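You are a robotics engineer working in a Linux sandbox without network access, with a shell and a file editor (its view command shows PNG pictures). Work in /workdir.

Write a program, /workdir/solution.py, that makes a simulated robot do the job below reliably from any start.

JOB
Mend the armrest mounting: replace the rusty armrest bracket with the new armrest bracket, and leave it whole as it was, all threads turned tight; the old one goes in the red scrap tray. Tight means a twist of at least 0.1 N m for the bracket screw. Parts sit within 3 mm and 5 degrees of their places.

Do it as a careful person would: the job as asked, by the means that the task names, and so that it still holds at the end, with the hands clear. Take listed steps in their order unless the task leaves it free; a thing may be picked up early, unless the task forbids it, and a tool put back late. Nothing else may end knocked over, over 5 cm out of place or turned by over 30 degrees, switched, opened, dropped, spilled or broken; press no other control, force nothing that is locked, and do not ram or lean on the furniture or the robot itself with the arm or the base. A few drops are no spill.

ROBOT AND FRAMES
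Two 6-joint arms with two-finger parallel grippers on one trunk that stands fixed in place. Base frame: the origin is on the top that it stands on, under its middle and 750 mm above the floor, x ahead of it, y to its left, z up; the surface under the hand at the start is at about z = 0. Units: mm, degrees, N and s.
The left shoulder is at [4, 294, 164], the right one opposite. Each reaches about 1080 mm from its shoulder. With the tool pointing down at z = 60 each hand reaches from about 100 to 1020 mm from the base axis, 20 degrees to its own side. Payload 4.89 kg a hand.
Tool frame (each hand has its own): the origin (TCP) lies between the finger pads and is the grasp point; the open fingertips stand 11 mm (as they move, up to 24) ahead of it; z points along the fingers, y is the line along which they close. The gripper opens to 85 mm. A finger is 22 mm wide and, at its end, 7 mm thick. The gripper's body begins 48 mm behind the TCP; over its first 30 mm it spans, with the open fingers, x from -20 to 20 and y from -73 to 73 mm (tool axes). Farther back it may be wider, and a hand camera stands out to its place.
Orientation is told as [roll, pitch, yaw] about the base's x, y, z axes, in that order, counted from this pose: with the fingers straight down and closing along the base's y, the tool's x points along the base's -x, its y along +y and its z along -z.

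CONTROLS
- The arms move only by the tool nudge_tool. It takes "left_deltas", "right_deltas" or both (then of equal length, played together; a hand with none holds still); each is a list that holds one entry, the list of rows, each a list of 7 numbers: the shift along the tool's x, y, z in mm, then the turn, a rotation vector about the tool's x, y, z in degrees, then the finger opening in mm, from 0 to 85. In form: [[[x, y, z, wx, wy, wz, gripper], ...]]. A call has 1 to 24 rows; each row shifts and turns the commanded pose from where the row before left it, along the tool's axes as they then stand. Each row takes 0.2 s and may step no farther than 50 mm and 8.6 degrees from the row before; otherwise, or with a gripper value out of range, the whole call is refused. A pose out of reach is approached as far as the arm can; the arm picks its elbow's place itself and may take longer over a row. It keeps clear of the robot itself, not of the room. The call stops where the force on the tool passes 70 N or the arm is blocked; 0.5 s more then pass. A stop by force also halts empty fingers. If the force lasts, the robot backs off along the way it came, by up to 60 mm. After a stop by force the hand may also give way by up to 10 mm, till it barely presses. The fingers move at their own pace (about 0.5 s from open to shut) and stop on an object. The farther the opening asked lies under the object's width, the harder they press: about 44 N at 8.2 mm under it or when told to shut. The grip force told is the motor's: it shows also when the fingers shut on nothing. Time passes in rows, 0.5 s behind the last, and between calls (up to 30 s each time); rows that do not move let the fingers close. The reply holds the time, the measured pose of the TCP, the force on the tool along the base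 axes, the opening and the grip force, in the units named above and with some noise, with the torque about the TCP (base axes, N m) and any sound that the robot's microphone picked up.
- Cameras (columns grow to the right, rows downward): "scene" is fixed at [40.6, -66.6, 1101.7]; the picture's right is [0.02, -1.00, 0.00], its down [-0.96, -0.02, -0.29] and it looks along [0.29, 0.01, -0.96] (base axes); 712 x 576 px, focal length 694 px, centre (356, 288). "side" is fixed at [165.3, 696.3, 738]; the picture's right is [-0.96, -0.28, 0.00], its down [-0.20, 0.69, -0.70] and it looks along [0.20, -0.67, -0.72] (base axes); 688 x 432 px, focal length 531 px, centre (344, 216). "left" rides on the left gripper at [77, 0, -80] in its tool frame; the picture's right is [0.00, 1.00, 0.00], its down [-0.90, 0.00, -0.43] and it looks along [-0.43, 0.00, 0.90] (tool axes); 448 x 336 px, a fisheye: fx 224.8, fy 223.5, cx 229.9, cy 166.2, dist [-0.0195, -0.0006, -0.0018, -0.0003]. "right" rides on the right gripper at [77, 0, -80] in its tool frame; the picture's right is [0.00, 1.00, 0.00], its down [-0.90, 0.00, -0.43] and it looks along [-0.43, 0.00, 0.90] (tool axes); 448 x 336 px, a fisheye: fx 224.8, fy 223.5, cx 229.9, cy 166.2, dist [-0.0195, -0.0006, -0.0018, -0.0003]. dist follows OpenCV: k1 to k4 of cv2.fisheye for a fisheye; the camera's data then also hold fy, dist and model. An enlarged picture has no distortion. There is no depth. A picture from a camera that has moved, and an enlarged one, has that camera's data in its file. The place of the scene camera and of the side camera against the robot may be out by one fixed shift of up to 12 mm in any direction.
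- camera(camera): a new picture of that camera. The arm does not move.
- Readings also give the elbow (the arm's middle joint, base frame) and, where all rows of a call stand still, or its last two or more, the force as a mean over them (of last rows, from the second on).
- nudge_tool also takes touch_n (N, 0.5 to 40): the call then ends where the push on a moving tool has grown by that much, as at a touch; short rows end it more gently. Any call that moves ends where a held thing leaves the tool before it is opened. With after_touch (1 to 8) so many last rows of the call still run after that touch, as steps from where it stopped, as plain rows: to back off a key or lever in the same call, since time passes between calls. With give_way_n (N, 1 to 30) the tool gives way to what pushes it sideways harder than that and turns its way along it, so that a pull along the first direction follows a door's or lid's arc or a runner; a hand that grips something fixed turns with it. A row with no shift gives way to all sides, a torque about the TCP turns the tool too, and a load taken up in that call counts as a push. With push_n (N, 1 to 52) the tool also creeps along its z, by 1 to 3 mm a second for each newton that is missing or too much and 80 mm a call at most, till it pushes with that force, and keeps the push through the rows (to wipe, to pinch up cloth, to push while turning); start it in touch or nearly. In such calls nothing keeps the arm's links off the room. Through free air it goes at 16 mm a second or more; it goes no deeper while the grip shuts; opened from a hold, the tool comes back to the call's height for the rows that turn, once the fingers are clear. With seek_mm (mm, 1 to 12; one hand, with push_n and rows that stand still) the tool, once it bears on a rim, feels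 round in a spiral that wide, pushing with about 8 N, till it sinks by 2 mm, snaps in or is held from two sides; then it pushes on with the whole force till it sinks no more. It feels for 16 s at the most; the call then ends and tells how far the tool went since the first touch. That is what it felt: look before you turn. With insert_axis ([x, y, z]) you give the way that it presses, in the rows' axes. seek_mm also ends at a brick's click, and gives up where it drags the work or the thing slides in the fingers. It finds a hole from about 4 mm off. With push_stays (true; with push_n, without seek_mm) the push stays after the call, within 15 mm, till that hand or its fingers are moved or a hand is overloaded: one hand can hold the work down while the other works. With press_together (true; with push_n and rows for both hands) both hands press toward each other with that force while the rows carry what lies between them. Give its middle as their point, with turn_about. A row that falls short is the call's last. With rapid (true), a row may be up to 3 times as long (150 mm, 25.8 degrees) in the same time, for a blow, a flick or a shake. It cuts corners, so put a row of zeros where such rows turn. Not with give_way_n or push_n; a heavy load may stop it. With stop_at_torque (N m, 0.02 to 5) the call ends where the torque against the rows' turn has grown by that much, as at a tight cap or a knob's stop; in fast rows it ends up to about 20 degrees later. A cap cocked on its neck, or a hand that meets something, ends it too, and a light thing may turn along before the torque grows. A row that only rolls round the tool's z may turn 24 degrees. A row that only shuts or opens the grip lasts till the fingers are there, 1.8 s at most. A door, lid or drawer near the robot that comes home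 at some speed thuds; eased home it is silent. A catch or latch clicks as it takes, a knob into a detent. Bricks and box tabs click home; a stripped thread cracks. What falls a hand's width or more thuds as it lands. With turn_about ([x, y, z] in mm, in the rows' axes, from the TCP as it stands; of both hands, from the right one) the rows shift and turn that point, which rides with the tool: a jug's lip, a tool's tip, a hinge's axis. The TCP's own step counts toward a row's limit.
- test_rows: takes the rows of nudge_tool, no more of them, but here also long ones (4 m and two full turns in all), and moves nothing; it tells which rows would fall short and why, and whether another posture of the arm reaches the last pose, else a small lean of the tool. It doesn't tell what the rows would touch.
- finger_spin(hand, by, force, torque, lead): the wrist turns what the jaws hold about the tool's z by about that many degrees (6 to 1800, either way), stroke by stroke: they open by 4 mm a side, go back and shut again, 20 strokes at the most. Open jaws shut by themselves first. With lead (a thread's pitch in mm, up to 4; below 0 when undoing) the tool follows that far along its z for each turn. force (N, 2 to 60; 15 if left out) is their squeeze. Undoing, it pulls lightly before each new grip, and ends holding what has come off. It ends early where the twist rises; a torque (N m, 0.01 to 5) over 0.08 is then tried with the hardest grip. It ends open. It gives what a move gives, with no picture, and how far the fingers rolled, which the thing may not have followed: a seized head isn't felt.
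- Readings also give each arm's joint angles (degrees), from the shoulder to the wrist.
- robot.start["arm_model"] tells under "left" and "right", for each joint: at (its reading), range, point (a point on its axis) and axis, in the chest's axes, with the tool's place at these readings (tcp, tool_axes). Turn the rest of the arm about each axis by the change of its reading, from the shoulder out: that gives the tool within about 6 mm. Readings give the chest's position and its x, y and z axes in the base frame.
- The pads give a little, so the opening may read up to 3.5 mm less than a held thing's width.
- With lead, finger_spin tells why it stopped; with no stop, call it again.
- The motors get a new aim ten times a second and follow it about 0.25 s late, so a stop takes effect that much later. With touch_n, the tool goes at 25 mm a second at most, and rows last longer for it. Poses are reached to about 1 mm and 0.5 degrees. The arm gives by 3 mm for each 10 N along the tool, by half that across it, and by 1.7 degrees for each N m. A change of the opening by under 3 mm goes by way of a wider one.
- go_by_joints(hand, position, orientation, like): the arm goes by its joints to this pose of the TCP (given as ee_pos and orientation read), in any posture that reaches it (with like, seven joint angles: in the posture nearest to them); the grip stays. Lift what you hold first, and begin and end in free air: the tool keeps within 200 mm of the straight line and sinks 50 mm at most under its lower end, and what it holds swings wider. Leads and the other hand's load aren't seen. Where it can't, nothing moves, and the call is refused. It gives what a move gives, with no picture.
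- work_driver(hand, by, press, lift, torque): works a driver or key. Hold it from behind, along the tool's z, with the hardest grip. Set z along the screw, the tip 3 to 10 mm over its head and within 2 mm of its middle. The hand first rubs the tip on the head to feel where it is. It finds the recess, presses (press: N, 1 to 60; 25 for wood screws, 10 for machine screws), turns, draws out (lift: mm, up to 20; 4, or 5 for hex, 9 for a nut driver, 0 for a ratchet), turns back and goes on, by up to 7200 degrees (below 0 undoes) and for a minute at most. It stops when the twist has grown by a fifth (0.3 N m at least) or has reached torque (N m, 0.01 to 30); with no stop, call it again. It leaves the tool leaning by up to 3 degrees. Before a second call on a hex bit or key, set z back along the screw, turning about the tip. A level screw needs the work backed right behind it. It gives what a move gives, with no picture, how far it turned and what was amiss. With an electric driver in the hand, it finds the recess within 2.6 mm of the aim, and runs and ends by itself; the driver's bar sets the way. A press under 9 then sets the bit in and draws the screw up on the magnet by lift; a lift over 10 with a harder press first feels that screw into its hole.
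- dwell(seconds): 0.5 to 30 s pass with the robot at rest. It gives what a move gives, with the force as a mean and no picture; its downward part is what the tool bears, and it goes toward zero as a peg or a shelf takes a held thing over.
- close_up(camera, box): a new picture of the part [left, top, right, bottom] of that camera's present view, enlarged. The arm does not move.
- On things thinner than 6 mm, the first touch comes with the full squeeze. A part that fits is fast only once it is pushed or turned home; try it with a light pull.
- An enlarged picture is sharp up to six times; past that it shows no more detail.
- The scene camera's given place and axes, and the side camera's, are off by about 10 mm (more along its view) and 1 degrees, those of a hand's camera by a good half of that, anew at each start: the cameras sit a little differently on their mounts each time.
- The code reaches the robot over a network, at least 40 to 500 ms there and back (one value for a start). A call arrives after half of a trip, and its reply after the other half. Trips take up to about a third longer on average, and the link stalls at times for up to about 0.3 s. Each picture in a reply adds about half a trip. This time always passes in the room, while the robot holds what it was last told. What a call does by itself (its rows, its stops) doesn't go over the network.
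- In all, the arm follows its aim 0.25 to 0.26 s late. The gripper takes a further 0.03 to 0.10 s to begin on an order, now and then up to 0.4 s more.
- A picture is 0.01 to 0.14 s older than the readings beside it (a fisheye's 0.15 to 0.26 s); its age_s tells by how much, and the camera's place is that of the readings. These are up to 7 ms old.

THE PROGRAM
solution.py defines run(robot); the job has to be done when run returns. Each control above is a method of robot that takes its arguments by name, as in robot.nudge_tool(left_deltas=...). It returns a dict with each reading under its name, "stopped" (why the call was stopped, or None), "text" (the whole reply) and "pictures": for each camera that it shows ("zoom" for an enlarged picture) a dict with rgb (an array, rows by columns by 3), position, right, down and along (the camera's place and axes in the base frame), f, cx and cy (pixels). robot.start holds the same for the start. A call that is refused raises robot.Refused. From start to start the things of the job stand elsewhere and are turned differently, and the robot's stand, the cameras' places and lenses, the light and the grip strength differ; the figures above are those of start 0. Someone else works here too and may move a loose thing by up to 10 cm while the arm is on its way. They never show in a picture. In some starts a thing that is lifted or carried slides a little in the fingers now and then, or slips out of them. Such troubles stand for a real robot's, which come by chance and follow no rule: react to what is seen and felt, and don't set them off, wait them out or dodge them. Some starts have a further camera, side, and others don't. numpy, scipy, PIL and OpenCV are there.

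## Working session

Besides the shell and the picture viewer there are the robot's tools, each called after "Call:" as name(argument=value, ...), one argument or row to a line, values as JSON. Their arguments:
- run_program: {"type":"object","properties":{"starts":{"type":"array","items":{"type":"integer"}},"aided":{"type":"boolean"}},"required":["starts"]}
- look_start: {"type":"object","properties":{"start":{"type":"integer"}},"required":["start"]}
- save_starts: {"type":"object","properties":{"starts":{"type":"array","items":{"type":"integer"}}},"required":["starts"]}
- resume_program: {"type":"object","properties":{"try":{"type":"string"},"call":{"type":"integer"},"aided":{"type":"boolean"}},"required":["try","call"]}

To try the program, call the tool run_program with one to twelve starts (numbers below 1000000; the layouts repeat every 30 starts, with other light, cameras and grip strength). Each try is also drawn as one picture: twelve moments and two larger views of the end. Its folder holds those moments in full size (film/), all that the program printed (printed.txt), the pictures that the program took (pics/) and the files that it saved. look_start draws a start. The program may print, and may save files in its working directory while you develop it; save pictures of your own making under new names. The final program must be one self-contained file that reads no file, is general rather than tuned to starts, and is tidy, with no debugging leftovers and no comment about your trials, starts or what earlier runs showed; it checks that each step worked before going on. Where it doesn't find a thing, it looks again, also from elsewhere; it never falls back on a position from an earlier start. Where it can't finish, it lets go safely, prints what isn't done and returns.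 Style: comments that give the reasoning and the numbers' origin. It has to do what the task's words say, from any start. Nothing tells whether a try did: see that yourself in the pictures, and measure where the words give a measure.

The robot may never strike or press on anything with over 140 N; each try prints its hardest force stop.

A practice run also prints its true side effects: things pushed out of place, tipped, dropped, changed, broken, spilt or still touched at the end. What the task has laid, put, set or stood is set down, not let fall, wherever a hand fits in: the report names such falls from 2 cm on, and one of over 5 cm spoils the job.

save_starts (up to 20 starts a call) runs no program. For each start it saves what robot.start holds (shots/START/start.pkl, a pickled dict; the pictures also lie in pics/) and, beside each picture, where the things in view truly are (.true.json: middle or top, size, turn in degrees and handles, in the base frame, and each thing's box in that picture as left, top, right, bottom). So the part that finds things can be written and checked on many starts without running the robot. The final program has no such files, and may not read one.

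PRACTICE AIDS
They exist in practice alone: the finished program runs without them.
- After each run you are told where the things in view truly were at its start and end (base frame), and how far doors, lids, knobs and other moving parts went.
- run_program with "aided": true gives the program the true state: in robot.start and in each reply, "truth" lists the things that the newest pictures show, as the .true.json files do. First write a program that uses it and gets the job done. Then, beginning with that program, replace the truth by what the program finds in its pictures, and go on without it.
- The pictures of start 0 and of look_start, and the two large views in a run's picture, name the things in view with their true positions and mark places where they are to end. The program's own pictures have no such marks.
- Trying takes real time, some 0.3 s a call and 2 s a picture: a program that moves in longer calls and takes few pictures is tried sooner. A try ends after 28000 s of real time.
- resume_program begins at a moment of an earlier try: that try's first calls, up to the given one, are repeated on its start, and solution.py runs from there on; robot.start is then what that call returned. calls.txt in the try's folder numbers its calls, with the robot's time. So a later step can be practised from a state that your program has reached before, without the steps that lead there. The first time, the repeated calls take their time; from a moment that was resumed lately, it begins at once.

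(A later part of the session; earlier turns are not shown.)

View /workdir/runs/062_start417/film.png

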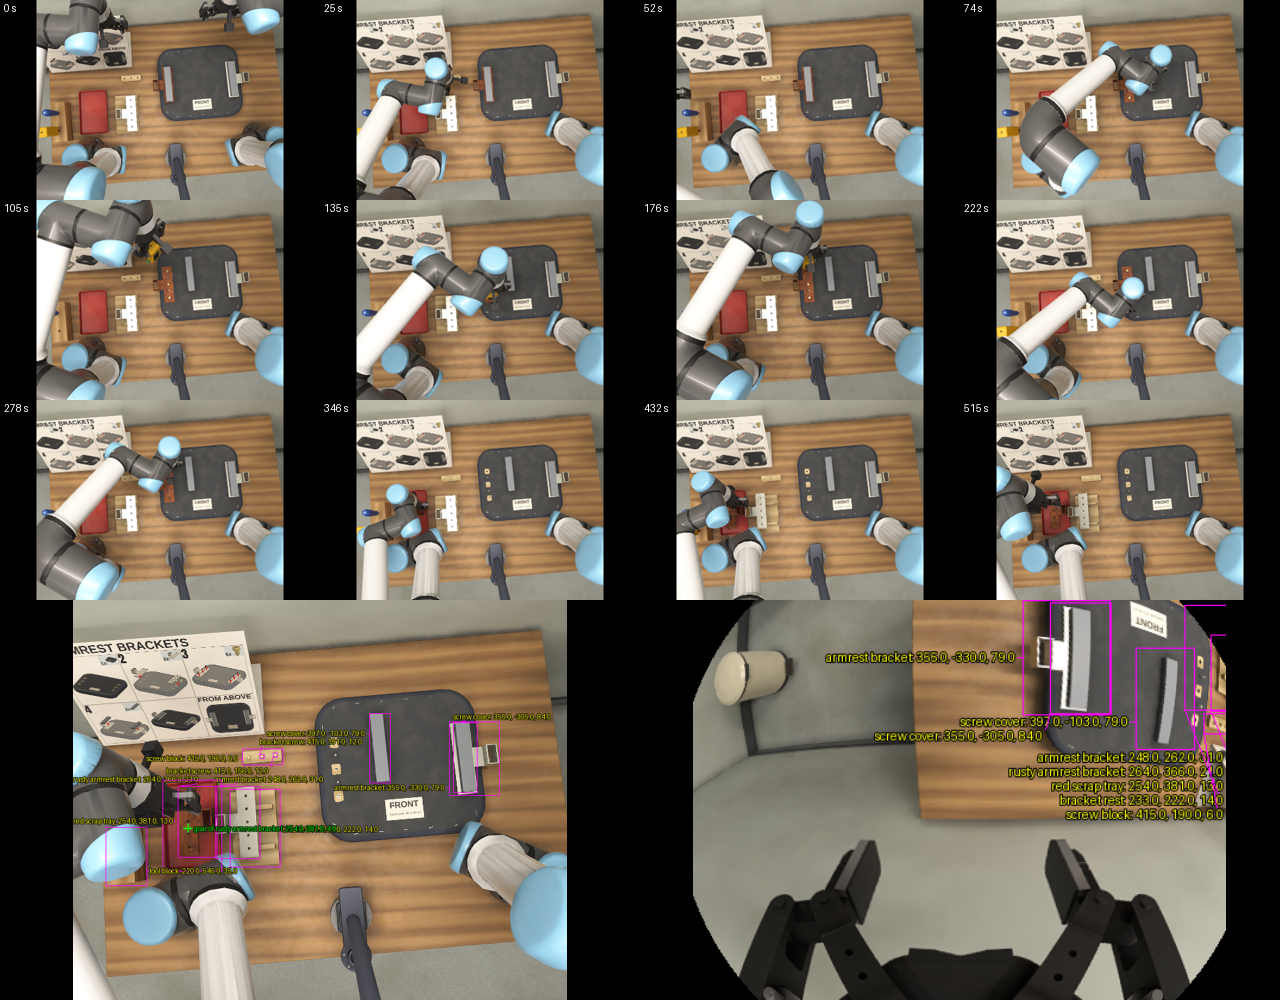

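```bash
cd /workdir && cat rv.py && sed -n 215,360p runs/062_start417/calls.txt | cut -c1-170; ls runs/062_start417/pics | tail -50
```

```text
"""rv.py run first last [size]: raw pictures of a final run"""
import sys
from dv import *
run=sys.argv[1]; a,b=int(sys.argv[2]),int(sys.argv[3]); size=int(sys.argv[4]) if len(sys.argv)>4 else 250
times=[l.split()[:2] for l in open(f'runs/{run}/calls.txt') if 'close_up' in l]
F=sorted(glob.glob(f'runs/{run}/pics/*_zoom.png')); ims=[];L=[]
for k,f in enumerate(F):
    if a<=k<=b:
        n=int(f.split('/')[-1][:3]); p=raw(run,n); im=cv2.imread(f); z=size/max(im.shape); ims.append(cv2.resize(im,None,fx=z,fy=z,interpolation=cv2.INTER_AREA)); L.append(f'{n} c{times[k][0]} t{times[k][1]}')
        print(k,n,times[k],p.tool[:3,3].round(),round(heading(p.tool)),round(180-lean(p.tool)))
mont(ims,'v/a.png',int(sys.argv[5]) if len(sys.argv)>5 else 6,1,L)
215 321.8 s nudge_tool
216 323.0 s nudge_tool
217 323.1 s test_rows
218 328.5 s nudge_tool
219 330.9 s nudge_tool
220 331.1 s close_up
221 331.7 s close_up
222 333.1 s test_rows
223 333.1 s test_rows
224 333.2 s test_rows
225 336.2 s nudge_tool
226 336.3 s close_up
227 338.2 s nudge_tool
228 339.0 s nudge_tool
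229 340.8 s nudge_tool
230 342.6 s nudge_tool
231 344.4 s nudge_tool
232 345.9 s nudge_tool
233 347.3 s nudge_tool
234 349.1 s nudge_tool
235 350.6 s nudge_tool
236 350.8 s test_rows
237 352.4 s nudge_tool
238 352.4 s close_up
239 353.1 s test_rows
240 354.4 s nudge_tool
241 354.6 s close_up
242 355.5 s test_rows
243 358.9 s nudge_tool
244 359.1 s close_up
245 360.0 s test_rows
246 361.0 s nudge_tool
247 362.2 s nudge_tool
248 363.8 s nudge_tool
249 365.2 s nudge_tool
250 366.7 s nudge_tool
251 368.5 s nudge_tool
252 369.7 s nudge_tool
253 370.9 s nudge_tool
254 371.9 s nudge_tool
255 374.0 s nudge_tool
256 375.0 s nudge_tool
257 376.8 s nudge_tool
258 376.9 s test_rows
259 379.4 s nudge_tool
260 379.5 s close_up
261 380.5 s test_rows
262 383.4 s nudge_tool
263 383.5 s close_up
264 387.0 s close_up
265 387.9 s test_rows
266 388.0 s test_rows
267 393.4 s nudge_tool
268 396.4 s nudge_tool
269 396.5 s close_up
270 397.5 s test_rows
271 397.6 s test_rows
272 398.6 s nudge_tool
273 400.0 s nudge_tool
274 401.4 s nudge_tool
275 402.7 s nudge_tool
276 404.8 s nudge_tool
277 404.9 s test_rows
278 404.9 s test_rows
279 406.1 s nudge_tool
280 406.2 s close_up
281 407.2 s test_rows
282 407.3 s test_rows
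283 408.3 s nudge_tool
284 409.7 s nudge_tool
285 411.2 s nudge_tool
286 412.5 s nudge_tool
287 414.5 s nudge_tool
288 414.6 s test_rows
289 414.7 s test_rows
290 420.1 s nudge_tool
291 422.3 s nudge_tool
292 422.4 s close_up
293 423.3 s test_rows
294 423.4 s test_rows
295 424.4 s nudge_tool
296 425.8 s nudge_tool
297 427.4 s nudge_tool
298 429.5 s nudge_tool
299 431.5 s nudge_tool
300 431.6 s test_rows
301 431.7 s test_rows
302 433.3 s nudge_tool
303 433.4 s close_up
304 434.3 s test_rows
305 434.4 s test_rows
306 435.4 s nudge_tool
307 436.8 s nudge_tool
308 438.6 s nudge_tool
309 440.4 s nudge_tool
310 442.4 s nudge_tool
311 442.5 s test_rows
312 442.6 s test_rows
313 448.0 s nudge_tool
314 450.4 s nudge_tool
315 450.5 s close_up
316 451.5 s test_rows
317 451.6 s test_rows
318 452.6 s nudge_tool
319 454.0 s nudge_tool
320 455.6 s nudge_tool
321 457.4 s nudge_tool
322 459.4 s nudge_tool
323 459.5 s test_rows
324 459.6 s test_rows
325 461.2 s nudge_tool
326 461.3 s close_up
327 462.2 s test_rows
328 462.3 s test_rows
329 463.3 s nudge_tool
330 464.7 s nudge_tool
331 466.9 s nudge_tool
332 468.8 s nudge_tool
333 474.4 s nudge_tool
334 476.6 s nudge_tool
335 479.1 s nudge_tool
336 479.2 s test_rows
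337 479.3 s test_rows
338 484.7 s nudge_tool
339 486.9 s nudge_tool
340 487.0 s close_up
341 488.0 s test_rows
342 488.1 s test_rows
343 493.5 s nudge_tool
344 495.9 s nudge_tool
345 497.3 s nudge_tool
346 499.1 s nudge_tool
347 500.8 s nudge_tool
348 502.8 s nudge_tool
349 502.9 s test_rows
350 503.0 s test_rows
351 504.2 s nudge_tool
352 504.3 s close_up
353 505.2 s test_rows
354 505.3 s test_rows
355 506.3 s nudge_tool
356 507.7 s nudge_tool
357 509.2 s nudge_tool
358 510.9 s nudge_tool
359 513.0 s nudge_tool
360 514.6 s nudge_tool
205_zoom.json
205_zoom.png
212_zoom.json
212_zoom.png
215_zoom.json
215_zoom.png
217_zoom.json
217_zoom.png
227_zoom.json
227_zoom.png
229_zoom.json
229_zoom.png
236_zoom.json
236_zoom.png
241_zoom.json
241_zoom.png
255_zoom.json
255_zoom.png
256_zoom.json
256_zoom.png
261_zoom.json
261_zoom.png
274_zoom.json
274_zoom.png
277_zoom.json
277_zoom.png
280_zoom.json
280_zoom.png
297_zoom.json
297_zoom.png
300_zoom.json
300_zoom.png
301_zoom.json
301_zoom.png
307_zoom.json
307_zoom.png
318_zoom.json
318_zoom.png
331_zoom.json
331_zoom.png
343_zoom.json
343_zoom.png
355_zoom.json
355_zoom.png
367_zoom.json
367_zoom.png
382_zoom.json
382_zoom.png
394_zoom.json
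394_zoom.png
```

```bash
cd /workdir && cat src/e_handler.py
```

```text
# ------------------------------------------------- finding, taking, setting down

class Thing:
    """A thing of the job and its last known pose.

    rests: the heights and tilts at which it may lie. yaws: its headings that look different.
    sway: how far it may lean from these. weight: in N, as the wrist feels it.
    """

    def __init__(self, name, shape, rests, yaws=(-180, 180), sway=0.0, weight=0.0):
        self.name, self.shape, self.yaws, self.sway, self.weight = name, shape, yaws, sway, weight
        self.rests = [shift(z=rest) if np.isscalar(rest) else rest for rest in rests]
        self.pose = None
        self.fumbles = []  # the grasps at it that have failed since it was last held

    def guesses(self, place):
        """Every way in which it may lie at a place, so finely turned that its ends are within 3 mm."""
        reach = norm(self.shape.points[:, :2], axis=1).max()
        return [level([*place, 0], yaw) @ rest for rest in self.rests
                for yaw in np.arange(*self.yaws, min(6, np.degrees(6 / reach)))]

    def failures(self, grasp, within):
        """How many of the failed grasps were like this one, `within` so many mm and degrees."""
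        return sum(norm(between(grasp, old)) < within for old in self.fumbles)

    def lookouts(self):
        """The places over which to look for it: its last one, then ever farther off."""
        if self.pose is None:
            return LOOKOUTS
        last = self.pose[:2, 3]
        return [last] + sorted(LOOKOUTS, key=lambda place: norm(last - place))


# Places over which the camera looks round: the arm's half of the table, then its rim.
LOOKOUTS = ((330, 180), (330, -30), (285, 450), (460, 100), (200, 100), (460, 400), (460, -150), (250, -200))
# Where a load feels for its seat, round the place that was seen. The holes leave about 1.2 mm of play.
FEELERS = 1.5 * np.array([(0, 0, 0), (1, 0, 0), (-1, 0, 0), (0, 1, 0), (0, -1, 0), (2, 0, 0), (-2, 0, 0)])
SCREW_PLAY = 8  # how much wider than a screw the fingers open; in the block it has close neighbours


class Handler:
    """The left arm with its camera."""

    def __init__(self, robot):
        self.arm = Arm(robot, 'left')
        self.camera = Camera(self.arm)
        self.load = None  # the thing in the fingers,
        self.grip = None  # its pose in the tool frame,
        self.width = 0.0  # and its width between them
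        self.attempt = 0  # how often the present step has failed

    def screens(self):
        """Shapes and poses of things that hide parts of others."""
        return []

    def admits(self, pose):
        """Whether a thing of the job can lie at this pose."""
        return True

    def reaches(self, goal):
        return self.arm.reaches(goal, self.height())

    def height(self):
        """The TCP's height at which hand and load pass 12 mm over the highest part of the work."""
        depth = apply(self.grip, self.load.shape.points)[:, 2].max() if self.load else 0
        return MOUNT_Z + SOCKET_TOP + 12 + max(depth + 12, 28)

    def go(self, goal):
        if norm(goal[:2, 3] - self.arm.aim[:2, 3]) < 25 and norm(between(self.arm.aim, goal)[3:]) < 15:
            self.arm.move(goal, pace=20)
        else:
            self.arm.move(*self.arm.route(goal, self.height()), pace=30 if self.load else 45)

    def reachable(self, goals):
        """The first of these hand poses that the arm gets to."""
        for goal in goals:
            if self.reaches(goal):
                return goal
        raise Trouble('it is out of reach')

    def look(self, points, margin):
        picture = self.camera.take(points, margin)
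        for shape, pose in self.screens():
            picture.behind(shape, pose)
        return picture.behind(self.load.shape, self.arm.pose @ self.grip) if self.load else picture

    def free_view(self):
        """The slant of the middle of the view, between the picture's edge and the fingertips or their load."""
        return -6.0 if self.load else 8.0

    def wide_looks(self, places, radius=330):
        """Wide pictures from high over these places, or from as near as the arm gets."""
        for place in places:
            # Hand and load stay 300 mm up, over the drivers and the leaflet.
            over = self.camera.vantage([*place, 0], max(505, self.height() + 270), slant=self.free_view())
            for side in ((0, 0), (60, 0), (0, 60), (120, 0), (0, 120), (180, 0), (-60, 180)):
                if self.reaches(shift(*side) @ over):
                    self.go(shift(*side) @ over)
                    yield self.look([*place, 0], radius)
                    break

    def sight(self, thing, picture):
        """The pose of a thing in the wide picture just taken, or None.

        The leaflet shows look-alikes, so a find counts only if most of it is in view and an enlarged
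        picture bears it out.
        """
        depth = picture.eye[2] - thing.rests[0][2, 3]
        middle = picture.eye[:2] + [depth * np.tan(np.radians(self.free_view())), 0]
        found = []
        for pose, _ in search(thing.shape, picture, thing.guesses(middle), 0.6 * depth, 4, apart=True):
            found += search(thing.shape, picture, thing.guesses(pose[:2, 3]), 25, 1)
        for guess, score in sorted((hit for hit in found if self.admits(hit[0])), key=lambda hit: -hit[1])[:3]:
            if score > 0.3 and np.mean(picture.sees(apply(guess, thing.shape.points))) > 0.75:
                pose = self.measure(thing, guess, 0.6)
                if pose is not None:
                    return pose
        return None

    def whereabouts(self, thing):
        """Poses at which to look for a thing: its last one, then what wide looks show, ever farther off."""
        if thing.pose is not None:
            yield thing.pose
        for picture in self.wide_looks(thing.lookouts()):
            pose = self.sight(thing, picture)
            if pose is not None:
                yield pose

    def measure(self, thing, guess, least=0.5):
        """The thing's pose from an enlarged picture, or None if it is not within 16 mm of `guess`."""
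        picture = self.look(apply(guess, thing.shape.points), 16)
        # A thing's known height tells its distance better than its size does, but only to a calibrated camera.
        doubt = [3, 3, 3 * (len(thing.rests) > 1) if self.camera.mount.any() else 8, thing.sway, thing.sway, 3]
        return locate(thing.shape, picture, [guess @ turn(z=yaw) for yaw in (0, -2, 2, -4, 4, -6, 6)], 16, doubt, least)

    def find(self, thing, vantage):
        """Measures where a thing is now, from the hand pose that `vantage` gives for it."""
        for guess in self.whereabouts(thing):
            try:
                goal = vantage(guess)
            except Trouble:
                continue
            self.go(goal)
            pose = self.measure(thing, guess)
            if pose is not None:
                thing.pose = pose
                return pose
        raise Unfinished(f'the {thing.name} was not found within reach')

    def survey(self, thing, distance=200.0):
        """Finds a thing from straight above."""
        def vantage(pose):
            return self.reachable(self.camera.vantage(pose[:3, 3], distance, 0, slant) for slant in (18, 5, -8))
        return self.find(thing, vantage)

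    def pick(self, thing, grasps, hover):
        """Finds a thing and grips it by the first of `grasps` (a hand pose in its frame, a width) within reach."""
        def choose(pose):
            # A grasp that has failed twice gives way to the others.
            for grasp, width in sorted(grasps, key=lambda choice: thing.failures(pose @ choice[0], 4) // 2):
                self.arm.opening = width + 20
                if self.reaches(pose @ grasp):
                    return pose @ grasp, width
            raise Trouble(f'the {thing.name} is out of reach')

        grasp, width = choose(self.find(thing, lambda guess: raised(choose(guess)[0], hover)))
        thing.fumbles.append(grasp)
        self.go(raised(grasp, hover))
        self.seize(thing, grasp, width)
        thing.fumbles.clear()

    def seize(self, thing, grasp, width, opening=0.0):
        """Comes to a grasp along the fingers, feeling its way, and shuts them."""
        arm = self.arm
        stages = (30, 5, 12), (10, 5, 12), (0, 3, 8)  # how far off, mm a row, N
        if any(arm.move(grasp @ shift(z=-off), pace=pace, touch=force) for off, pace, force in stages):
            if between(arm.pose, grasp)[2] > 2:
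                raise Trouble(f'the fingers met something on the way to the {thing.name}')
            arm.rise(0.8)  # fingertips that scrape as they shut would cock what they take
        arm.fingers(opening)
        if not max(width - 4, opening + 1) < arm.gap < width + 7:
            raise Trouble(f'the fingers shut to {arm.gap:.0f} mm, not on the {thing.name}')
        # The fingers bring the thing into their middle.
        self.grip = shift(y=-between(arm.pose, grasp)[1]) @ inv(arm.pose) @ thing.pose
        self.load, self.width = thing, max(width, arm.gap)

    def lift(self, by):
        """Draws the load straight up, at first gently. If it is caught, it is set down again and let go."""
        arm, start, thing = self.arm, self.arm.aim, self.load
        arm.move(raised(start, 15), pace=3, touch=25)
        arm.nudge([arm.aim] * 3)
        if -arm.force[2] > thing.weight + 3.5:  # 5 N are enough to lift the seat's edge
            arm.move(start, pace=2)
            self.let_down()
            raise Trouble(f'the {thing.name} does not come free')
        arm.rise(by - 15, pace=15)

    def let_down(self):
        """Lowers the load by touch onto whatever is under it, and lets go."""
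        arm = self.arm
        lowest = apply(arm.aim @ self.grip, self.load.shape.points)[:, 2].min()
        arm.move(raised(arm.aim, -lowest - 5), pace=3, touch=4)
        self.release(arm.pose @ self.grip)

    def check_hold(self):
        """Notes it if the load has slipped out. Tells whether something is held."""
        if self.load and self.arm.gap < max(self.width - 5, self.arm.opening + 1):
            thing, fallen, self.load = self.load, self.arm.pose @ self.grip, None
            if norm(fallen[:2, 3] - thing.pose[:2, 3]) > 20:  # else it is back where it came from
                thing.pose = level([*fallen[:2, 3], 0], heading(fallen)) @ thing.rests[0]
        return self.load is not None

    def inspect(self):
        """Measures how the load sits in the fingers."""
        name, tool = self.load.name, self.arm.pose
        if not self.check_hold():
            raise Trouble(f'the {name} has slipped out')
        pose = self.see_load(tool @ self.grip, tool @ shift(z=fingertip(self.width) - 4))
        if pose is None:
            raise Trouble(f'the {name} does not show in the fingers as it should')
        self.grip = inv(tool) @ pose

    def see_load(self, last, pads):
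        """The load's pose. From its last one it can only have slid or swung between the pads."""
        swings = range(-44 if self.width > 45 else -12, 17, 2)  # a bracket held by its socket's ends may droop far
        guesses = [pads @ shift(z=slide) @ turn(y=swing) @ inv(pads) @ last
                   for slide in (0, 4, -4, 8, -8, 12) for swing in sorted(swings, key=abs)]
        picture = self.camera.take(apply(last, self.load.shape.points), 14)
        pose = locate(self.load.shape, picture, guesses, 12, [3] * 6)
        if pose is None:
            return None
        # Seen along its length, one edge may have taken the next for its own: finer fits from nearby swings undo that.
        return max((fit(self.load.shape, picture, pads @ turn(y=swing) @ inv(pads) @ pose, [3] * 6, (2, 3, 4, 4))
                    for swing in (0, -1.5, 1.5, -3, 3)), key=lambda result: result[1])[0]

    def set_down(self, goal, entry, slack, point=(0, 0, 0), force=4.0):
        """Lowers the load to the pose `goal` by touch and lets go.

        entry: how far over the goal it can first meet something. slack: by how much it may stop short.
        point: the point of the load whose place matters most.
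        """
        arm = self.arm
        self.go(raised(goal, entry + 12) @ inv(self.grip))
        self.inspect()
        arm.move(raised(goal, entry + 6) @ inv(self.grip), pace=5)
        held, place, short = apply(self.grip, point), apply(goal, point), entry
        for aside in FEELERS:
            short = self.lower(held, place + aside, short, slack, force)
            if short < slack:
                return self.release(goal)
            arm.rise(2.5, pace=3)
        raise Trouble(f'the {self.load.name} stopped {short:.1f} mm short of its place')

    def lower(self, held, place, entry, slack, force):
        """Lowers a point of the tool frame toward a place till it touches; tells how far over it that is.

        The hand strays in a long move, so it goes in short ones till the load is well past `entry`.
        """
        height = entry + 3
        self.arm.bring(held, place + height * UP, pace=3)
        while height > -slack:
            fall = 7 if height > entry - 15 else 20
            height -= fall
            if self.arm.bring(held, place + height * UP, pace=fall / 5.9, touch=force):
                return apply(self.arm.pose, held)[2] - place[2]
        raise Trouble(f'the {self.load.name} met nothing where it was to go')

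    def play(self):
        """How much wider than their load the fingers open."""
        return SCREW_PLAY if self.width < 20 else 14

    def release(self, pose):
        """Lets go of the load, which lies at `pose`, and rises till the fingertips are clear of it."""
        top = apply(pose, self.load.shape.points)[:, 2].max()
        self.load.pose, self.load = pose, None
        self.arm.fingers(self.width + self.play())
        self.arm.move(at_height(self.arm.aim, top + 55), pace=12)

    def persist(self, action, *arguments, tries=9):
        """Does a step, and begins it again after a trouble."""
        for self.attempt in range(tries):
            try:
                return action(*arguments)
            except Trouble as trouble:
                print('trouble:', trouble)
                last = trouble
                self.back_off()
        raise Unfinished(last)

    def back_off(self):
        try:
            if self.check_hold():
                self.lift(30)
            else:
                self.arm.fingers(max(self.arm.gap, self.width + self.play()))
                self.arm.move(self.arm.aim @ shift(z=-60), pace=10)
        except Trouble:
            self.check_hold()
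```

```bash
cd /workdir && cat src/f_job.py
```

```text
# ----------------------------------------------------------------------- the job

def socket_grasp(yaw, angle):
    """A grasp across a bracket's socket, with the hand leant about the middle of what the pads hold."""
    return shift(0, SOCKET_Y, 14.2 + angle / 7) @ turn(y=angle) @ turn(z=yaw) @ shift(z=12) @ DOWN, 26


def tilts(*angles):
    """No tilt, and tilts by each of these angles to all sides, about 8 degrees apart."""
    return [np.eye(4)] + [turn(*apply(turn(z=side), [angle, 0, 0])) for angle in angles
                          for side in np.linspace(0, 360, 4 * round(angle / 5 + 0.5), endpoint=False)]


def stray_grasps(pose):
    """Hand poses that take a screw at this pose, the handiest first, each with its opening and the width that it holds.

    The first for a lying screw takes its head by the pads' corner, so that the shank sticks out, away from the camera.
    The first for one that stands on its head leans, so that leaning the other way lays it on its side.
    """
    head, middle, shank = apply(pose, [(0, 0, -2.5), (0, 0, -SCREW_LENGTH / 2), (0, 0, 3 - SCREW_LENGTH)])
    yaws = (0, -90, 90, -30, 30, -60, 60)
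    # The hand's lean and its shift along the pads; the pads' lower corner stays over the ground.
    leans = [(0, 0), (0, -6), (0, 6), (25, -6), (-25, 6), (0, -9), (0, 9), (40, -7.5), (-40, 7.5), (55, -8.5)]
    if lean(pose) < 40:
        holds = [(head, yaw) for yaw in yaws]
    elif lean(pose) > 140:
        holds, leans = [(shank, yaw) for yaw in yaws], [(-30, 0)] + leans
    else:
        along, leans = bearing(shank - head), leans[1::-1] + leans[2:]
        holds = [(head, along), (head, along + 180)] + [(middle, yaw) for yaw in (along + 90, along - 90, *yaws)]
    for (angle, aside), (point, yaw) in product(leans, holds):
        grasp = level(point, yaw) @ turn(y=angle) @ shift(aside, 0, fingertip(11) - 4) @ DOWN
        x, y, z = apply(inv(grasp) @ pose, SCREW.points).T
        inside = (abs(x) < 11) & (z < fingertip(11))
        width = 11 if np.mean(inside[SCREW.owner == 0]) > 0.2 else 6  # the head's, or the shank's
        if abs(wrap(yaw)) < 96 and grasp[0, 2] > -0.45:  # camera and wrist stay back from the leaflet ahead
            yield grasp @ shift(y=(y[inside].min() + y[inside].max()) / 2), np.ptp(y[inside]) + 9, width


# Grasps, as hand poses in the thing's frame, each with the width held. The fingertips stop 2 to 3 mm over what lies
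# under them. Near the arm's foot the hand has to lean out.
LEANS = (0, 10, 15, 20, 25)
COVER_GRASPS = [(shift(z=28) @ DOWN, 32)]
DRIVER_GRASPS = [(shift(z=-19) @ DOWN @ turn(y=angle), 42) for angle in LEANS]
# A bracket hangs by its socket, 40 mm from its centre of mass. Held across the socket, it rests on the pads' faces.
# Held by the socket's ends, only their friction keeps it level, so that is the last choice.
END_GRASPS = [(level([0, SOCKET_Y, 16], 90) @ DOWN @ turn(y=-angle), 48) for angle in LEANS]
NEW_GRASPS = [socket_grasp(yaw, angle) for angle in LEANS for yaw in (0, 180)] + END_GRASPS
# The rusty one is turned round on its way to the tray, so the hand begins turned.
RUSTY_GRASPS = [socket_grasp(yaw, angle) for angle in LEANS for yaw in (180, 0)] + END_GRASPS
SCREW_GRASP = shift(z=18.6) @ DOWN
SCREW_SQUEEZE = 5.0  # the opening asked for on a head of 11 mm: about 30 N
SCREW_TIP = (0, 0, -SCREW_LENGTH)
# How a stray screw may rest: on its tip, on its head, or on the rims of both.
ATTITUDES = [np.eye(4), turn(x=180)] + [turn(z=yaw) @ turn(y=-75) for yaw in range(0, 360, 10)]
# What it may rest on: the table, the tray, the block, the bracket on its rest, the seat, the plate, the cover.
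FLOORS = np.array([0, TRAY_FLOOR, BLOCK_HEIGHT, REST_Z, SEAT_Z, MOUNT_Z, SEAT_Z + COVER_HEIGHT])
RUN_IN = 75.0  # so far the hand comes along its fingers, which leads in under the bracket's socket
# As far as the gripper's body can lean over the seat. A hole takes the 12 degrees that a lying screw then still leans.
STAND_UP = turn(y=63) @ DOWN
COVER_PARK, SPARE_PLACE = shift(40, -110, -PLATE), shift(20, -195)  # free places on the seat, in the mount's frame
MEETING = level([420, 40, 449], 45)  # the driver's pose when the right hand comes to its bar
RIGHT_PARK = level([480, -480, 400]) @ DOWN
LOOSE = HEAD_HEIGHT + THREAD  # the head's top over the plate, when the screw is not turned in
PARKED = SCREW_LENGTH - BLOCK_BORE  # the head's top over the block
TIGHT = 0.17  # N m: the 0.1 asked for, and a margin for the noise of two readings
UPRIGHT = 12.0  # the lean up to which a screw counts as upright; it is seen to about 5 degrees
RECESS = 2.0  # how deep the bit sits in a head


class Job(Handler):

    def __init__(self, robot):
        super().__init__(robot)
        self.helper = Arm(robot, 'right')
        self.helper_camera = Camera(self.helper)
        lying = [raised(LYING, z) for z in (SEAT_Z, 0)]
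        self.mount = Thing('armrest mounting', COVERED, [MOUNT_Z])
        self.cover = Thing('cover', COVER, [SEAT_Z, MOUNT_Z + 8, 0], (-90, 90), sway=3, weight=1.0)
        self.rusty = Thing('rusty bracket', RUSTY, [MOUNT_Z] + lying, sway=3, weight=4.6)
        self.new = Thing('new bracket', NEW, [REST_Z] + lying, sway=3, weight=4.6)
        self.block = Thing('screw block', BLOCK, [BLOCK_HEIGHT], (-180, 0))
        self.tray = Thing('red tray', TRAY, [TRAY_Z], (-90, 90))
        self.driver = Thing('electric driver', DRIVER, [DRIVER_Z], (-45, 45), sway=1.5, weight=3.2)
        self.stand = Thing("driver's stand", STAND, [STAND_Z], (-90, 90))
        self.screws = [Thing('screw', SCREW, [SEAT_Z]) for _ in SCREW_HOLES]
        # For each screw that stands in a hole: the thing with the hole, and the head's pose in its frame.
        self.homes = {screw: (self.mount, shift(x, 0, HEAD_HEIGHT)) for screw, x in zip(self.screws, SCREW_HOLES)}
        self.threaded = set(self.screws)  # the screws that may have been turned in
        self.missed = None  # a screw that the bit has not found in its hole
        self.way = None  # whether the driver's bar was last seen set to drive in

    def screens(self):
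        screens = [(SCREW, base.pose @ head) for base, head in self.homes.values() if base.pose is not None]
        return screens + ([(BARE, self.mount.pose)] if self.mount.shape in (RUSTY, NEW) else [])

    def admits(self, pose):
        """The bracket on the seat's other side, 310 mm from the mount, only looks like the new one."""
        return self.mount.pose is None or norm(between(self.mount.pose, pose)[:2] - [0, -310]) > 30

    def reaches(self, goal):
        """Also keeps wrist and forearm, which feel no touch, clear of the new bracket and of both drivers."""
        line = self.arm.wrist_line(goal)
        if line[0, 2] < REST_Z + SOCKET_TOP + 45:
            return False
        if self.driver.pose is not None:
            outside = np.abs(apply(inv(self.driver.pose), line) - [40, 0, -113]) - [61, 21, 113]
            if np.any(norm(np.maximum(outside, 0), axis=1) < np.linspace(45, 75, len(line))):  # the forearm is thicker
                return False
        return super().reaches(goal)

    def steps(self):
        """The steps in their order: what each does, its method and that method's arguments."""
        yield 'the things found', self.get_bearings
        yield 'the cover taken off', self.cover_off
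        for k, screw in enumerate(self.screws):
            yield f'screw {k + 1} undone', self.drive, screw, False
        yield 'the driver put back', self.return_driver
        for k, screw in enumerate(self.screws):
            yield f'screw {k + 1} taken out', self.move_screw, screw, self.block, shift(BLOCK_HOLES[k]), PARKED
        yield 'the rusty bracket in the tray', self.scrap_rusty
        yield 'the new bracket on the pins', self.fit_new
        for k, screw in reversed(list(enumerate(self.screws))):
            yield f'screw {k + 1} put in', self.move_screw, screw, self.mount, shift(SCREW_HOLES[k]), LOOSE
        for k, screw in enumerate(self.screws):
            yield f'screw {k + 1} driven tight', self.tighten, screw, shift(SCREW_HOLES[k])
        yield 'the driver put back', self.return_driver
        yield 'the cover put on', self.cover_on

    def give_up(self):
        """Sets down what is still held, by touch, and takes the hand clear."""
        try:
            if self.check_hold() and self.load is self.driver:
                self.persist(self.return_driver, tries=2)
        except Unfinished:
            pass
        try:
            if self.check_hold():
                x, y = (self.mount.pose @ SPARE_PLACE)[:2, 3]
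                self.go(level([x, y, self.height()]) @ DOWN)
                self.let_down()
            self.arm.move(at_height(self.arm.aim, max(300, self.arm.aim[2, 3])))
        except Trouble as trouble:
            print('the hand could not be taken clear:', trouble)

    # ------------------------------------------------------------ looking round

    def get_bearings(self):
        self.arm.opening = 60
        self.arm.move(at_height(self.arm.aim, 420))
        self.helper.move(at_height(self.helper.aim, RIGHT_PARK[2, 3]), RIGHT_PARK)
        if not self.camera.mount.any():
            self.calibrate()
        # Everything is found before anything is undone, and while the hand is empty and its view free.
        things = self.mount, self.new, self.tray, self.driver
        for picture in self.wide_looks(LOOKOUTS):
            for thing in things:
                if thing.pose is None:
                    thing.pose = self.sight(thing, picture)
            if all(thing.pose is not None for thing in things):
                return
        raise Trouble('not seen: ' + ', '.join(thing.name for thing in things if thing.pose is None))

    def calibrate(self):
        """Learns how the camera sits on the hand, from looks at the block from several sides."""
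        middle = self.survey(self.block, 250)[:3, 3]
        views = []
        # Yaw, pitch, distance and side step. The side steps lead away from the leaflet behind the block.
        for yaw, pitch, distance, side in ((0, 0, 190, 0), (-80, 0, 210, -45), (-80, -20, 240, 0), (0, 20, 230, 50),
                                           (80, 0, 210, 45), (80, -20, 300, 0), (0, 0, 330, 0)):
            goal = self.camera.vantage(middle, distance, yaw, 25, pitch) @ shift(y=side)
            if self.arm.reaches(goal, 0):
                self.arm.move(*self.arm.route(goal, 0))
                picture = self.camera.take(middle, 78)
                pose = locate(BLOCK, picture, [self.block.pose @ turn(z=a) for a in range(-6, 7, 2)], 28,
                              [3, 3, 10, 0, 0, 3])
                views += [(picture, pose)] if pose is not None else []
        if len(views) < 5:
            raise Trouble('too few looks showed the screw block')
        mount, self.block.pose, share = calibrate(BLOCK, *zip(*views), BLOCK_HEIGHT)
        if share < 0.6:
            raise Trouble('the looks at the screw block do not agree')
        self.camera.mount = mount

    # ---------------------------------------------------------------- the cover

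    def beside(self, seat, offset):
        """A vantage for find(): the load is held at this offset from its seat, and leaves the view free."""
        return lambda pose: pose @ shift(*offset) @ seat @ inv(self.grip)

    def cover_off(self):
        if self.cover.pose is None:
            self.cover.pose = self.survey(self.mount)
        if not self.load:
            self.pick(self.cover, COVER_GRASPS, 40)
            self.lift(30)
        self.set_down(self.mount.pose @ COVER_PARK, 0, 8)
        self.mount.shape = RUSTY

    def cover_on(self):
        arm = self.arm
        if not self.load:
            self.pick(self.cover, COVER_GRASPS, 40)
            self.lift(30)
        mount = self.find(self.mount, self.beside(np.eye(4), (60, -65, 70)))
        self.inspect()  # here, over the dark seat: over the bracket, its edges would pass for the cover's
        self.go(raised(mount, PIN_TOP + 12) @ inv(self.grip))
        arm.move(raised(mount, PIN_TOP + 6) @ inv(self.grip), pace=5)
        # The cover fits its pins closely, and is fast once it has snapped onto them.
        arm.sound = ''
        self.lower(self.grip[:3, 3], mount[:3, 3], PIN_TOP, 4, 4)
        if 'snap' not in arm.sound:
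            arm.nudge([arm.aim] * 4, push_n=15, seek_mm=3)
        if not self.check_hold() or (arm.pose @ self.grip)[2, 3] > mount[2, 3] + 5:
            raise Trouble('the cover has not gone onto its pins')
        self.release(mount)
        if 'snap' not in arm.sound:
            self.press(raised(mount, COVER_HEIGHT))
        miss = between(mount, self.survey(self.cover, 180))
        if norm(miss[:3]) > 3 or norm(miss[3:]) > 3 or 'snap' not in arm.sound:
            raise Trouble('the cover has not snapped into its place')

    def press(self, top):
        """Presses on a place with the shut fingers. What is pressed may stand as high as the pins."""
        arm = self.arm
        arm.opening = 0
        self.go(raised(top, fingertip(0) + PIN_TOP + 15) @ DOWN)
        arm.move(raised(top, fingertip(0) - 4) @ DOWN, pace=3, touch=5)
        arm.nudge([arm.aim] * 8, push_n=30)
        arm.rise(40)
        arm.fingers(60)

    # ------------------------------------------------------------- the brackets

    def scrap_rusty(self):
        if not self.load:
            if self.rusty.pose is None:
                self.rusty.pose = self.mount.pose
            self.pick(self.rusty, RUSTY_GRASPS, 45)
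            self.lift(35)
        self.mount.shape = BARE

        def side(tray):
            """The turn that puts the socket, and so the hand, on the side away from the driver."""
            return 180 * ((inv(tray) @ self.driver.pose)[1, 3] > 0)

        def vantage(tray):
            # From this high the bracket stays over the driver's top, and leaves the view free under the camera.
            goal = self.camera.vantage(tray[:3, 3], 340, heading(tray @ inv(self.grip)) + side(tray), 0)
            return self.reachable(shift(out) @ goal for out in (0, 50, 100, 150))

        tray = self.find(self.tray, vantage)
        self.inspect()
        # Held level, the bracket keeps the wrist over the driver's top. Near the arm's foot the hand has to lean out.
        seats = [tray @ turn(y=tilt) @ turn(z=side(tray)) @ shift(y=-25) for tilt in (0, 4, 8, 12, 16)]
        seats = [raised(seat, TRAY_FLOOR - apply(seat, RUSTY.points)[:, 2].min()) for seat in seats]
        goal = shift(8) @ self.reachable(shift(-8) @ seat @ inv(self.grip) for seat in seats)
        self.set_down(goal @ self.grip, TRAY_Z, 8)
        self.arm.rise(150, pace=45)
        inside = between(self.survey(self.tray, 340), self.survey(self.rusty, 340))
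        if abs(inside[0]) > 30 or abs(inside[1]) > 50:
            raise Trouble('the rusty bracket is not in the tray')

    def fit_new(self):
        def vantage(mount):
            # Held across its socket the bracket leaves the view free under the camera, else ahead of the fingers.
< truncated lines 269-367 >
                self.recover(screw)
            if lean(DOWN @ self.grip) < 20:
                return
            if lean(STAND_UP @ self.grip) < 22 and apply(self.grip, SCREW_TIP)[0] < -16:  # 5 mm past the pads
                self.stand_up(screw)
            else:
                self.lay_out()
        raise Trouble('the screw has not come upright')

    def insert(self, hole, height, attitude):
        """Stands the screw that is held in a hole, with its head at this height."""
        depth = SCREW_LENGTH - height
        self.set_down(raised(hole, -depth) @ attitude @ shift(z=SCREW_LENGTH), depth, depth - 2.5, SCREW_TIP, force=3)

    def move_screw(self, screw, base, hole, height):
        self.take_screw(screw)
        self.threaded.discard(screw)
        place = self.over_hole(base, hole)
        self.insert(place, height, np.eye(4))
        self.homes[screw] = base, raised(hole, height)
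        seen = self.screw_in(place, height)
        seen = self.at_home(screw) if seen is None else seen
        if seen is None:
            raise Trouble('the screw does not stand in its hole')
        if base is self.mount and lean(seen) > UPRIGHT:
            raise Trouble("the screw leans, so it has missed its thread's mouth")

    # ------------------------------------------------- a screw that has got away

    def brass_spots(self, screw):
        """Places where wide looks from two sides agree on a speck of brass that is none of the other screws."""
        others = np.array([pose[:3, 3] for shape, pose in self.screens() if shape is SCREW]).reshape(-1, 3)
        mirrors = NEW.solids[2:] if self.mount.shape is NEW else NEW.solids

        def telling(eye, sight):
            """Wood mirrored in the new bracket looks like brass, but on the seat its plate may hold the screw."""
            ray = apply(inv(self.new.pose), eye + np.outer(np.arange(350, 700, 2), sight))
            mirrored = any(solid.holds(ray, 2).any() for solid in mirrors)
            return not mirrored and all(norm(np.cross(others - eye, sight), axis=1) > 9)

        near = screw.pose[:2, 3] + [(0, 0), (0, 120), (-90, -60), (80, 60), (0, 240)]
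        drivers, earlier = apply(self.driver.pose, [40, 0, 0])[:2], []
        for picture in self.wide_looks([*near, *LOOKOUTS], 220):
            size = 11 * picture.focal / (picture.eye[2] - SEAT_Z / 2)
            lines = [(picture.eye, sight) for sight in picture.specks(size, 9) if telling(picture.eye, sight)]
            for line, other in product(lines, earlier):
                if norm(np.cross(line[1], other[1])) > 0.12:  # else the crossing tells no height
                    spot, miss = crossing([line, other])
                    # A close look needs 200 mm of room from the drivers, whose yellow also passes for brass.
                    if miss < 2 and -12 < spot[2] < MOUNT_Z + SOCKET_TOP + 15 and norm(spot[:2] - drivers) > 200:
                        yield spot
            earlier += lines

    def obstacles(self):
        """The solids that stand round the work, each with the pose of its thing."""
        things = [(thing.shape, thing.pose) for thing in (self.mount, self.block, self.cover, self.new)]
        return [(solid, pose) for shape, pose in things + self.screens() + [(SEAT, self.mount.pose)]
                for solid in shape.solids]

    def close_looks(self, spot):
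        """Pictures of a spot from three sides, as far apart as a free view allows; slanting, if it is overhung."""
        def free(goal, spare):
            eye = (goal @ self.camera.offset)[:3, 3]
            point = spot + 6 * UP + spare * unit((eye - spot) * [1, 1, 0])
            hidden = any(solid.hides(*apply(inv(pose), [point, eye])) for solid, pose in self.obstacles())
            return not hidden and eye[0] < max(spot[0] + 5, self.block.pose[0, 3] + 70)  # farther on is the leaflet

        # The hand's pitch, the distance that this needs, and how much of the spot may be hidden.
        for pitch, farther, spare in ((0, 0, 0), (15, 40, 0), (15, 40, 14)):
            goals = [self.camera.vantage(spot, max(230, 240 - spot[2]) + farther, yaw, 27, pitch)
                     for yaw in range(-150, 91, 15)]
            goals = [goal for goal in goals if free(goal, spare)]
            if len(goals) >= 5:
                break
        for goal in [goals[1], goals[len(goals) // 2], goals[-2]] if len(goals) >= 5 else []:
            if self.reaches(goal):
                self.go(goal)
                yield self.camera.take(spot, 24)

    def find_stray(self, screw):
        self.arm.opening, tried = 60, []
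        for spot in self.brass_spots(screw):
            if any(norm(spot - other) < 12 for other in tried):
                continue
            tried.append(spot)
            pictures = list(self.close_looks(spot))
            guesses = [shift(*spot) @ attitude @ shift(z=SCREW_LENGTH / 2) for attitude in ATTITUDES]
            pose = match_brass(SCREW, pictures, guesses, 15) if pictures else None
            # A mirror image rests on nothing.
            if pose is not None and np.abs(apply(pose, SCREW.points)[:, 2].min() - FLOORS).min() < 3.5:
                return pose
        raise Unfinished('a screw is lost')

    def clashes(self, grasp, opening):
        """How many points of the hand would meet the things that are known, on its way to a grasp."""
        way = [raised(grasp @ shift(z=-off), up) for off, up in ((0, 3), (25, 0), (50, 0), (RUN_IN, 0), (RUN_IN, 35))]
        points = np.vstack([apply(pose, hand_points(round(opening))) for pose in way])
        return sum(np.sum(solid.holds(apply(inv(pose), points), 1.0)) for solid, pose in self.obstacles())

    def recover(self, screw):
        """Finds a stray screw and picks it up as it stands or lies, by a grasp that has room."""
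        def drawbacks(choice):
            return self.clashes(*choice[:2]) + 10 * screw.failures(choice[0], 20)

        arm, screw.pose = self.arm, self.find_stray(screw)
        for grasp, opening, width in sorted(stray_grasps(screw.pose), key=drawbacks):
            ready = grasp @ shift(z=-RUN_IN)
            over = at_height(ready, max(ready[2, 3], self.height() + 20))
            if self.reaches(grasp) and self.reaches(over):
                screw.fumbles.append(grasp)
                arm.opening = opening
                self.go(over)
                if arm.move(ready, pace=5, touch=12):
                    raise Trouble('the hand met something on the way to the screw')
                if lean(screw.pose) < 1:  # a screw that is round has no heading of its own
                    screw.pose = level(screw.pose[:3, 3], heading(grasp))
                self.seize(screw, grasp, width, width - 6.0)
                arm.move(grasp @ shift(z=-15), pace=3)
                arm.move(ready, pace=10)
                screw.fumbles.clear()
                return
        raise Unfinished('a screw lies out of reach')

    def lay_out(self):
        """Lays the screw that is held in the middle of the seat: on its side, its tip away from the robot."""
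        def drawbacks(hand):
            tip = -(hand @ self.grip)[:3, 2]
            return round(3 * abs(tip[2] + 0.1)), tip[0] < 0.7 * norm(tip[:2])

        # Within these leans the gripper's body and its camera stay over the parked cover.
        arm, place = self.arm, raised(self.mount.pose @ SPARE_PLACE, 50)[:3, 3]
        hands = [level(place, yaw) @ turn(y=angle) @ DOWN
                 for angle in (0, 25, -25, 50) for yaw in sorted(range(-150, 121, 30), key=abs)]
        hand = self.reachable(sorted(hands, key=drawbacks))
        self.go(hand)
        arm.move(raised(hand, -35), pace=2, touch=3)
        arm.fingers(self.width + SCREW_PLAY)
        self.load.pose, self.load = arm.pose @ self.grip, None
        arm.rise(50)

    def stand_up(self, screw):
        """Stands a screw that is held lying in a free hole of the bracket.

        The hand leans over, camera up and away from the shoulder, so that the wrist stays high.
        """
        taken = [head[0, 3] for base, head in self.homes.values() if base is self.mount]
        hole = shift(next(x for x in SCREW_HOLES if x not in taken))
        place = self.over_hole(self.mount, hole)
        self.arm.rise(90, pace=30)
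        hand = self.reachable(raised(place, 20) @ turn(z=yaw) @ STAND_UP @ shift(z=-20)
                              for yaw in (-90, -70, -110, -45))
        held = hand @ self.grip
        self.insert(place, LOOSE, shift(*-held[:3, 3]) @ held)
        self.homes[screw] = self.mount, raised(hole, LOOSE)
        self.arm.rise(90, pace=30)

    # --------------------------------------------------------------- the driver

    def take_driver(self):
        if not self.load:
            self.pick(self.driver, DRIVER_GRASPS, 65)
            x, y, _ = apply(self.driver.pose, [0, 0, STAND_Z - DRIVER_Z])
            self.stand.pose = level([x, y, STAND_Z], heading(self.driver.pose))
            self.lift(DRIVER_Z - 20)

    def return_driver(self):
        self.take_driver()
        seat = shift(z=DRIVER_Z - STAND_Z)
        self.go(raised(self.stand.pose @ seat, DRIVER_Z - 20) @ inv(self.grip))
        stand = self.find(self.stand, self.beside(seat, (12, 0, STAND_BORE + 30)))
        self.set_down(stand @ seat, STAND_BORE, 8, (0, 0, -DRIVER_LENGTH), force=6)

    def set_bar(self, inward):
        """The right hand pushes the driver's bar across: with its green end in, it drives in."""
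        helper = self.helper
        self.go(MEETING @ inv(self.grip))
        self.inspect()
        # The open fingers come level round the bar, 3 mm under its middle to stay clear of the body.
        fork = self.arm.pose @ self.grip @ shift(z=-BAR_DEPTH - 3) @ turn(y=-80) @ DOWN
        ready = fork @ shift(z=-120)
        helper.move(shift(60, -60, 0) @ ready, ready)

        def drives_in():
            picture = self.helper_camera.take(fork[:3, 3], 45)
            red, green = (np.sum(picture.likeness(picture.rgb, colour) > 0.75) for colour in (RED, GREEN))
            return bool(red > green)

        self.way = drives_in()
        if self.way != inward:
            helper.move(fork, pace=20)
            helper.move(fork @ shift(y=-21 if inward else 21), pace=1.5, touch=8)
            helper.move(fork, ready, pace=20)
            self.way = drives_in()
        helper.move(shift(60, -60, 0) @ ready, RIGHT_PARK)
        if self.way != inward:
            raise Trouble("the driver's bar has not gone across")

    def tighten(self, screw, hole):
        if screw is self.missed:
            if self.load is self.driver:
                self.return_driver()
            self.move_screw(screw, self.mount, hole, LOOSE)
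            self.missed = None
        self.drive(screw, True)

    def drive(self, screw, inward):
        """Sets the bit in a screw's recess and presses, which starts the motor, till the screw moves no more."""
        self.take_driver()
        if self.way != inward:
            self.set_bar(inward)
        arm, head = self.arm, self.homes[screw][1]
        seat = head @ shift(z=DRIVER_LENGTH)
        mount = self.find(self.mount, self.beside(seat, (55, 0, 25)))
        self.go(raised(mount @ seat, 12) @ inv(self.grip))
        self.inspect()
        arm.move(raised(mount @ seat, 7) @ inv(self.grip), pace=5)
        # The driver's swing between the pads is what the camera tells least well, so a miss is made up along x.
        for aside in (0, -3, 3):
            if self.run_screw(screw, shift(aside) @ mount, inward):
                return
        raise Trouble('the screw has not followed the driver')

    def run_screw(self, screw, mount, inward):
        """One go with the driver. Tells whether the screw has ended where it should."""
        arm, head = self.arm, self.homes[screw][1]
        tip, top = apply(self.grip, [0, 0, -DRIVER_LENGTH]), (mount @ head)[:3, 3]

        def standing():
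            """How far the screw stands out of its thread, if the bit is in its recess."""
            return apply(arm.pose, tip)[2] + RECESS - mount[2, 3] - HEAD_HEIGHT

        arm.bring(tip, top + 3 * UP, pace=3)
        self.homes[screw] = self.mount, at_height(head, LOOSE)  # as high as it may stand from now on
        touched = arm.bring(tip, top - (head[2, 3] + 5) * UP, pace=1, touch=3)
        before = standing()
        if not touched or before < (-THREAD if screw in self.threaded else THREAD) / 2:
            self.missed = screw if inward else None
            raise Trouble('the bit met no screw')
        self.threaded.add(screw)
        stopped = self.drive_in() if inward else self.drive_out()
        after = standing()
        arm.rise(15, pace=5)
        # A bit that rides on the head's rim also stands high, but it does not rise.
        out = after > (THREAD / 2 if after > before + 2.5 else THREAD - 1)
        if not (after < THREAD / 3 if inward else out):
            return False
        if not stopped:
            raise Trouble('the screw is not felt to be ' + ('tight' if inward else 'free'))
        self.homes[screw] = self.mount, at_height(head, HEAD_HEIGHT if inward else LOOSE)
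        return True

    def drive_out(self):
        """Keeps a steady push while the screw rises. Tells whether it has ceased to rise."""
        arm, heights = self.arm, []
        for _ in range(6):
            arm.nudge([arm.aim] * 20, push_n=12, insert_axis=[float(c) for c in -arm.aim[2, :3]])
            heights.append(arm.pose[2, 3])
            if len(heights) > 1 and abs(heights[-1] - heights[-2]) < 0.6:
                return True
        return False

    def drive_in(self):
        """Follows the screw down a millimetre at a time. Tells whether the wrist has felt it come tight.

        The motor runs from a push of 7 N on and the arm gives, so the screw sets the pace. Once it is
        home, the twist leaps to about 0.5 N m and lifts the bit out of the recess, over and over.
        To push on would only hammer the driver up in the fingers.
        """
        arm = self.arm
        idle_force, idle_torque, stalls = arm.force[2], arm.torque[2], 0
        for _ in range(20):
            pace = 0 if arm.force[2] - idle_force > 11.5 else 0.25
            arm.nudge([raised(arm.aim, -pace * row) for row in (1, 2, 3, 4)])
            stalls += pace == 0
            if arm.torque[2] - idle_torque > TIGHT:
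                return True
            if stalls == 3:
                break
        return False


def run(robot):
    job = Job(robot)
    steps = list(job.steps())
    for done, (words, action, *arguments) in enumerate(steps):
        try:
            job.persist(action, *arguments)
        except Unfinished as reason:
            print('stopped:', reason)
            print('not done:', '; '.join(step[0] for step in steps[done:]))
            job.give_up()
            return
        print('done:', words)
    job.arm.move(at_height(job.arm.aim, 300))
```

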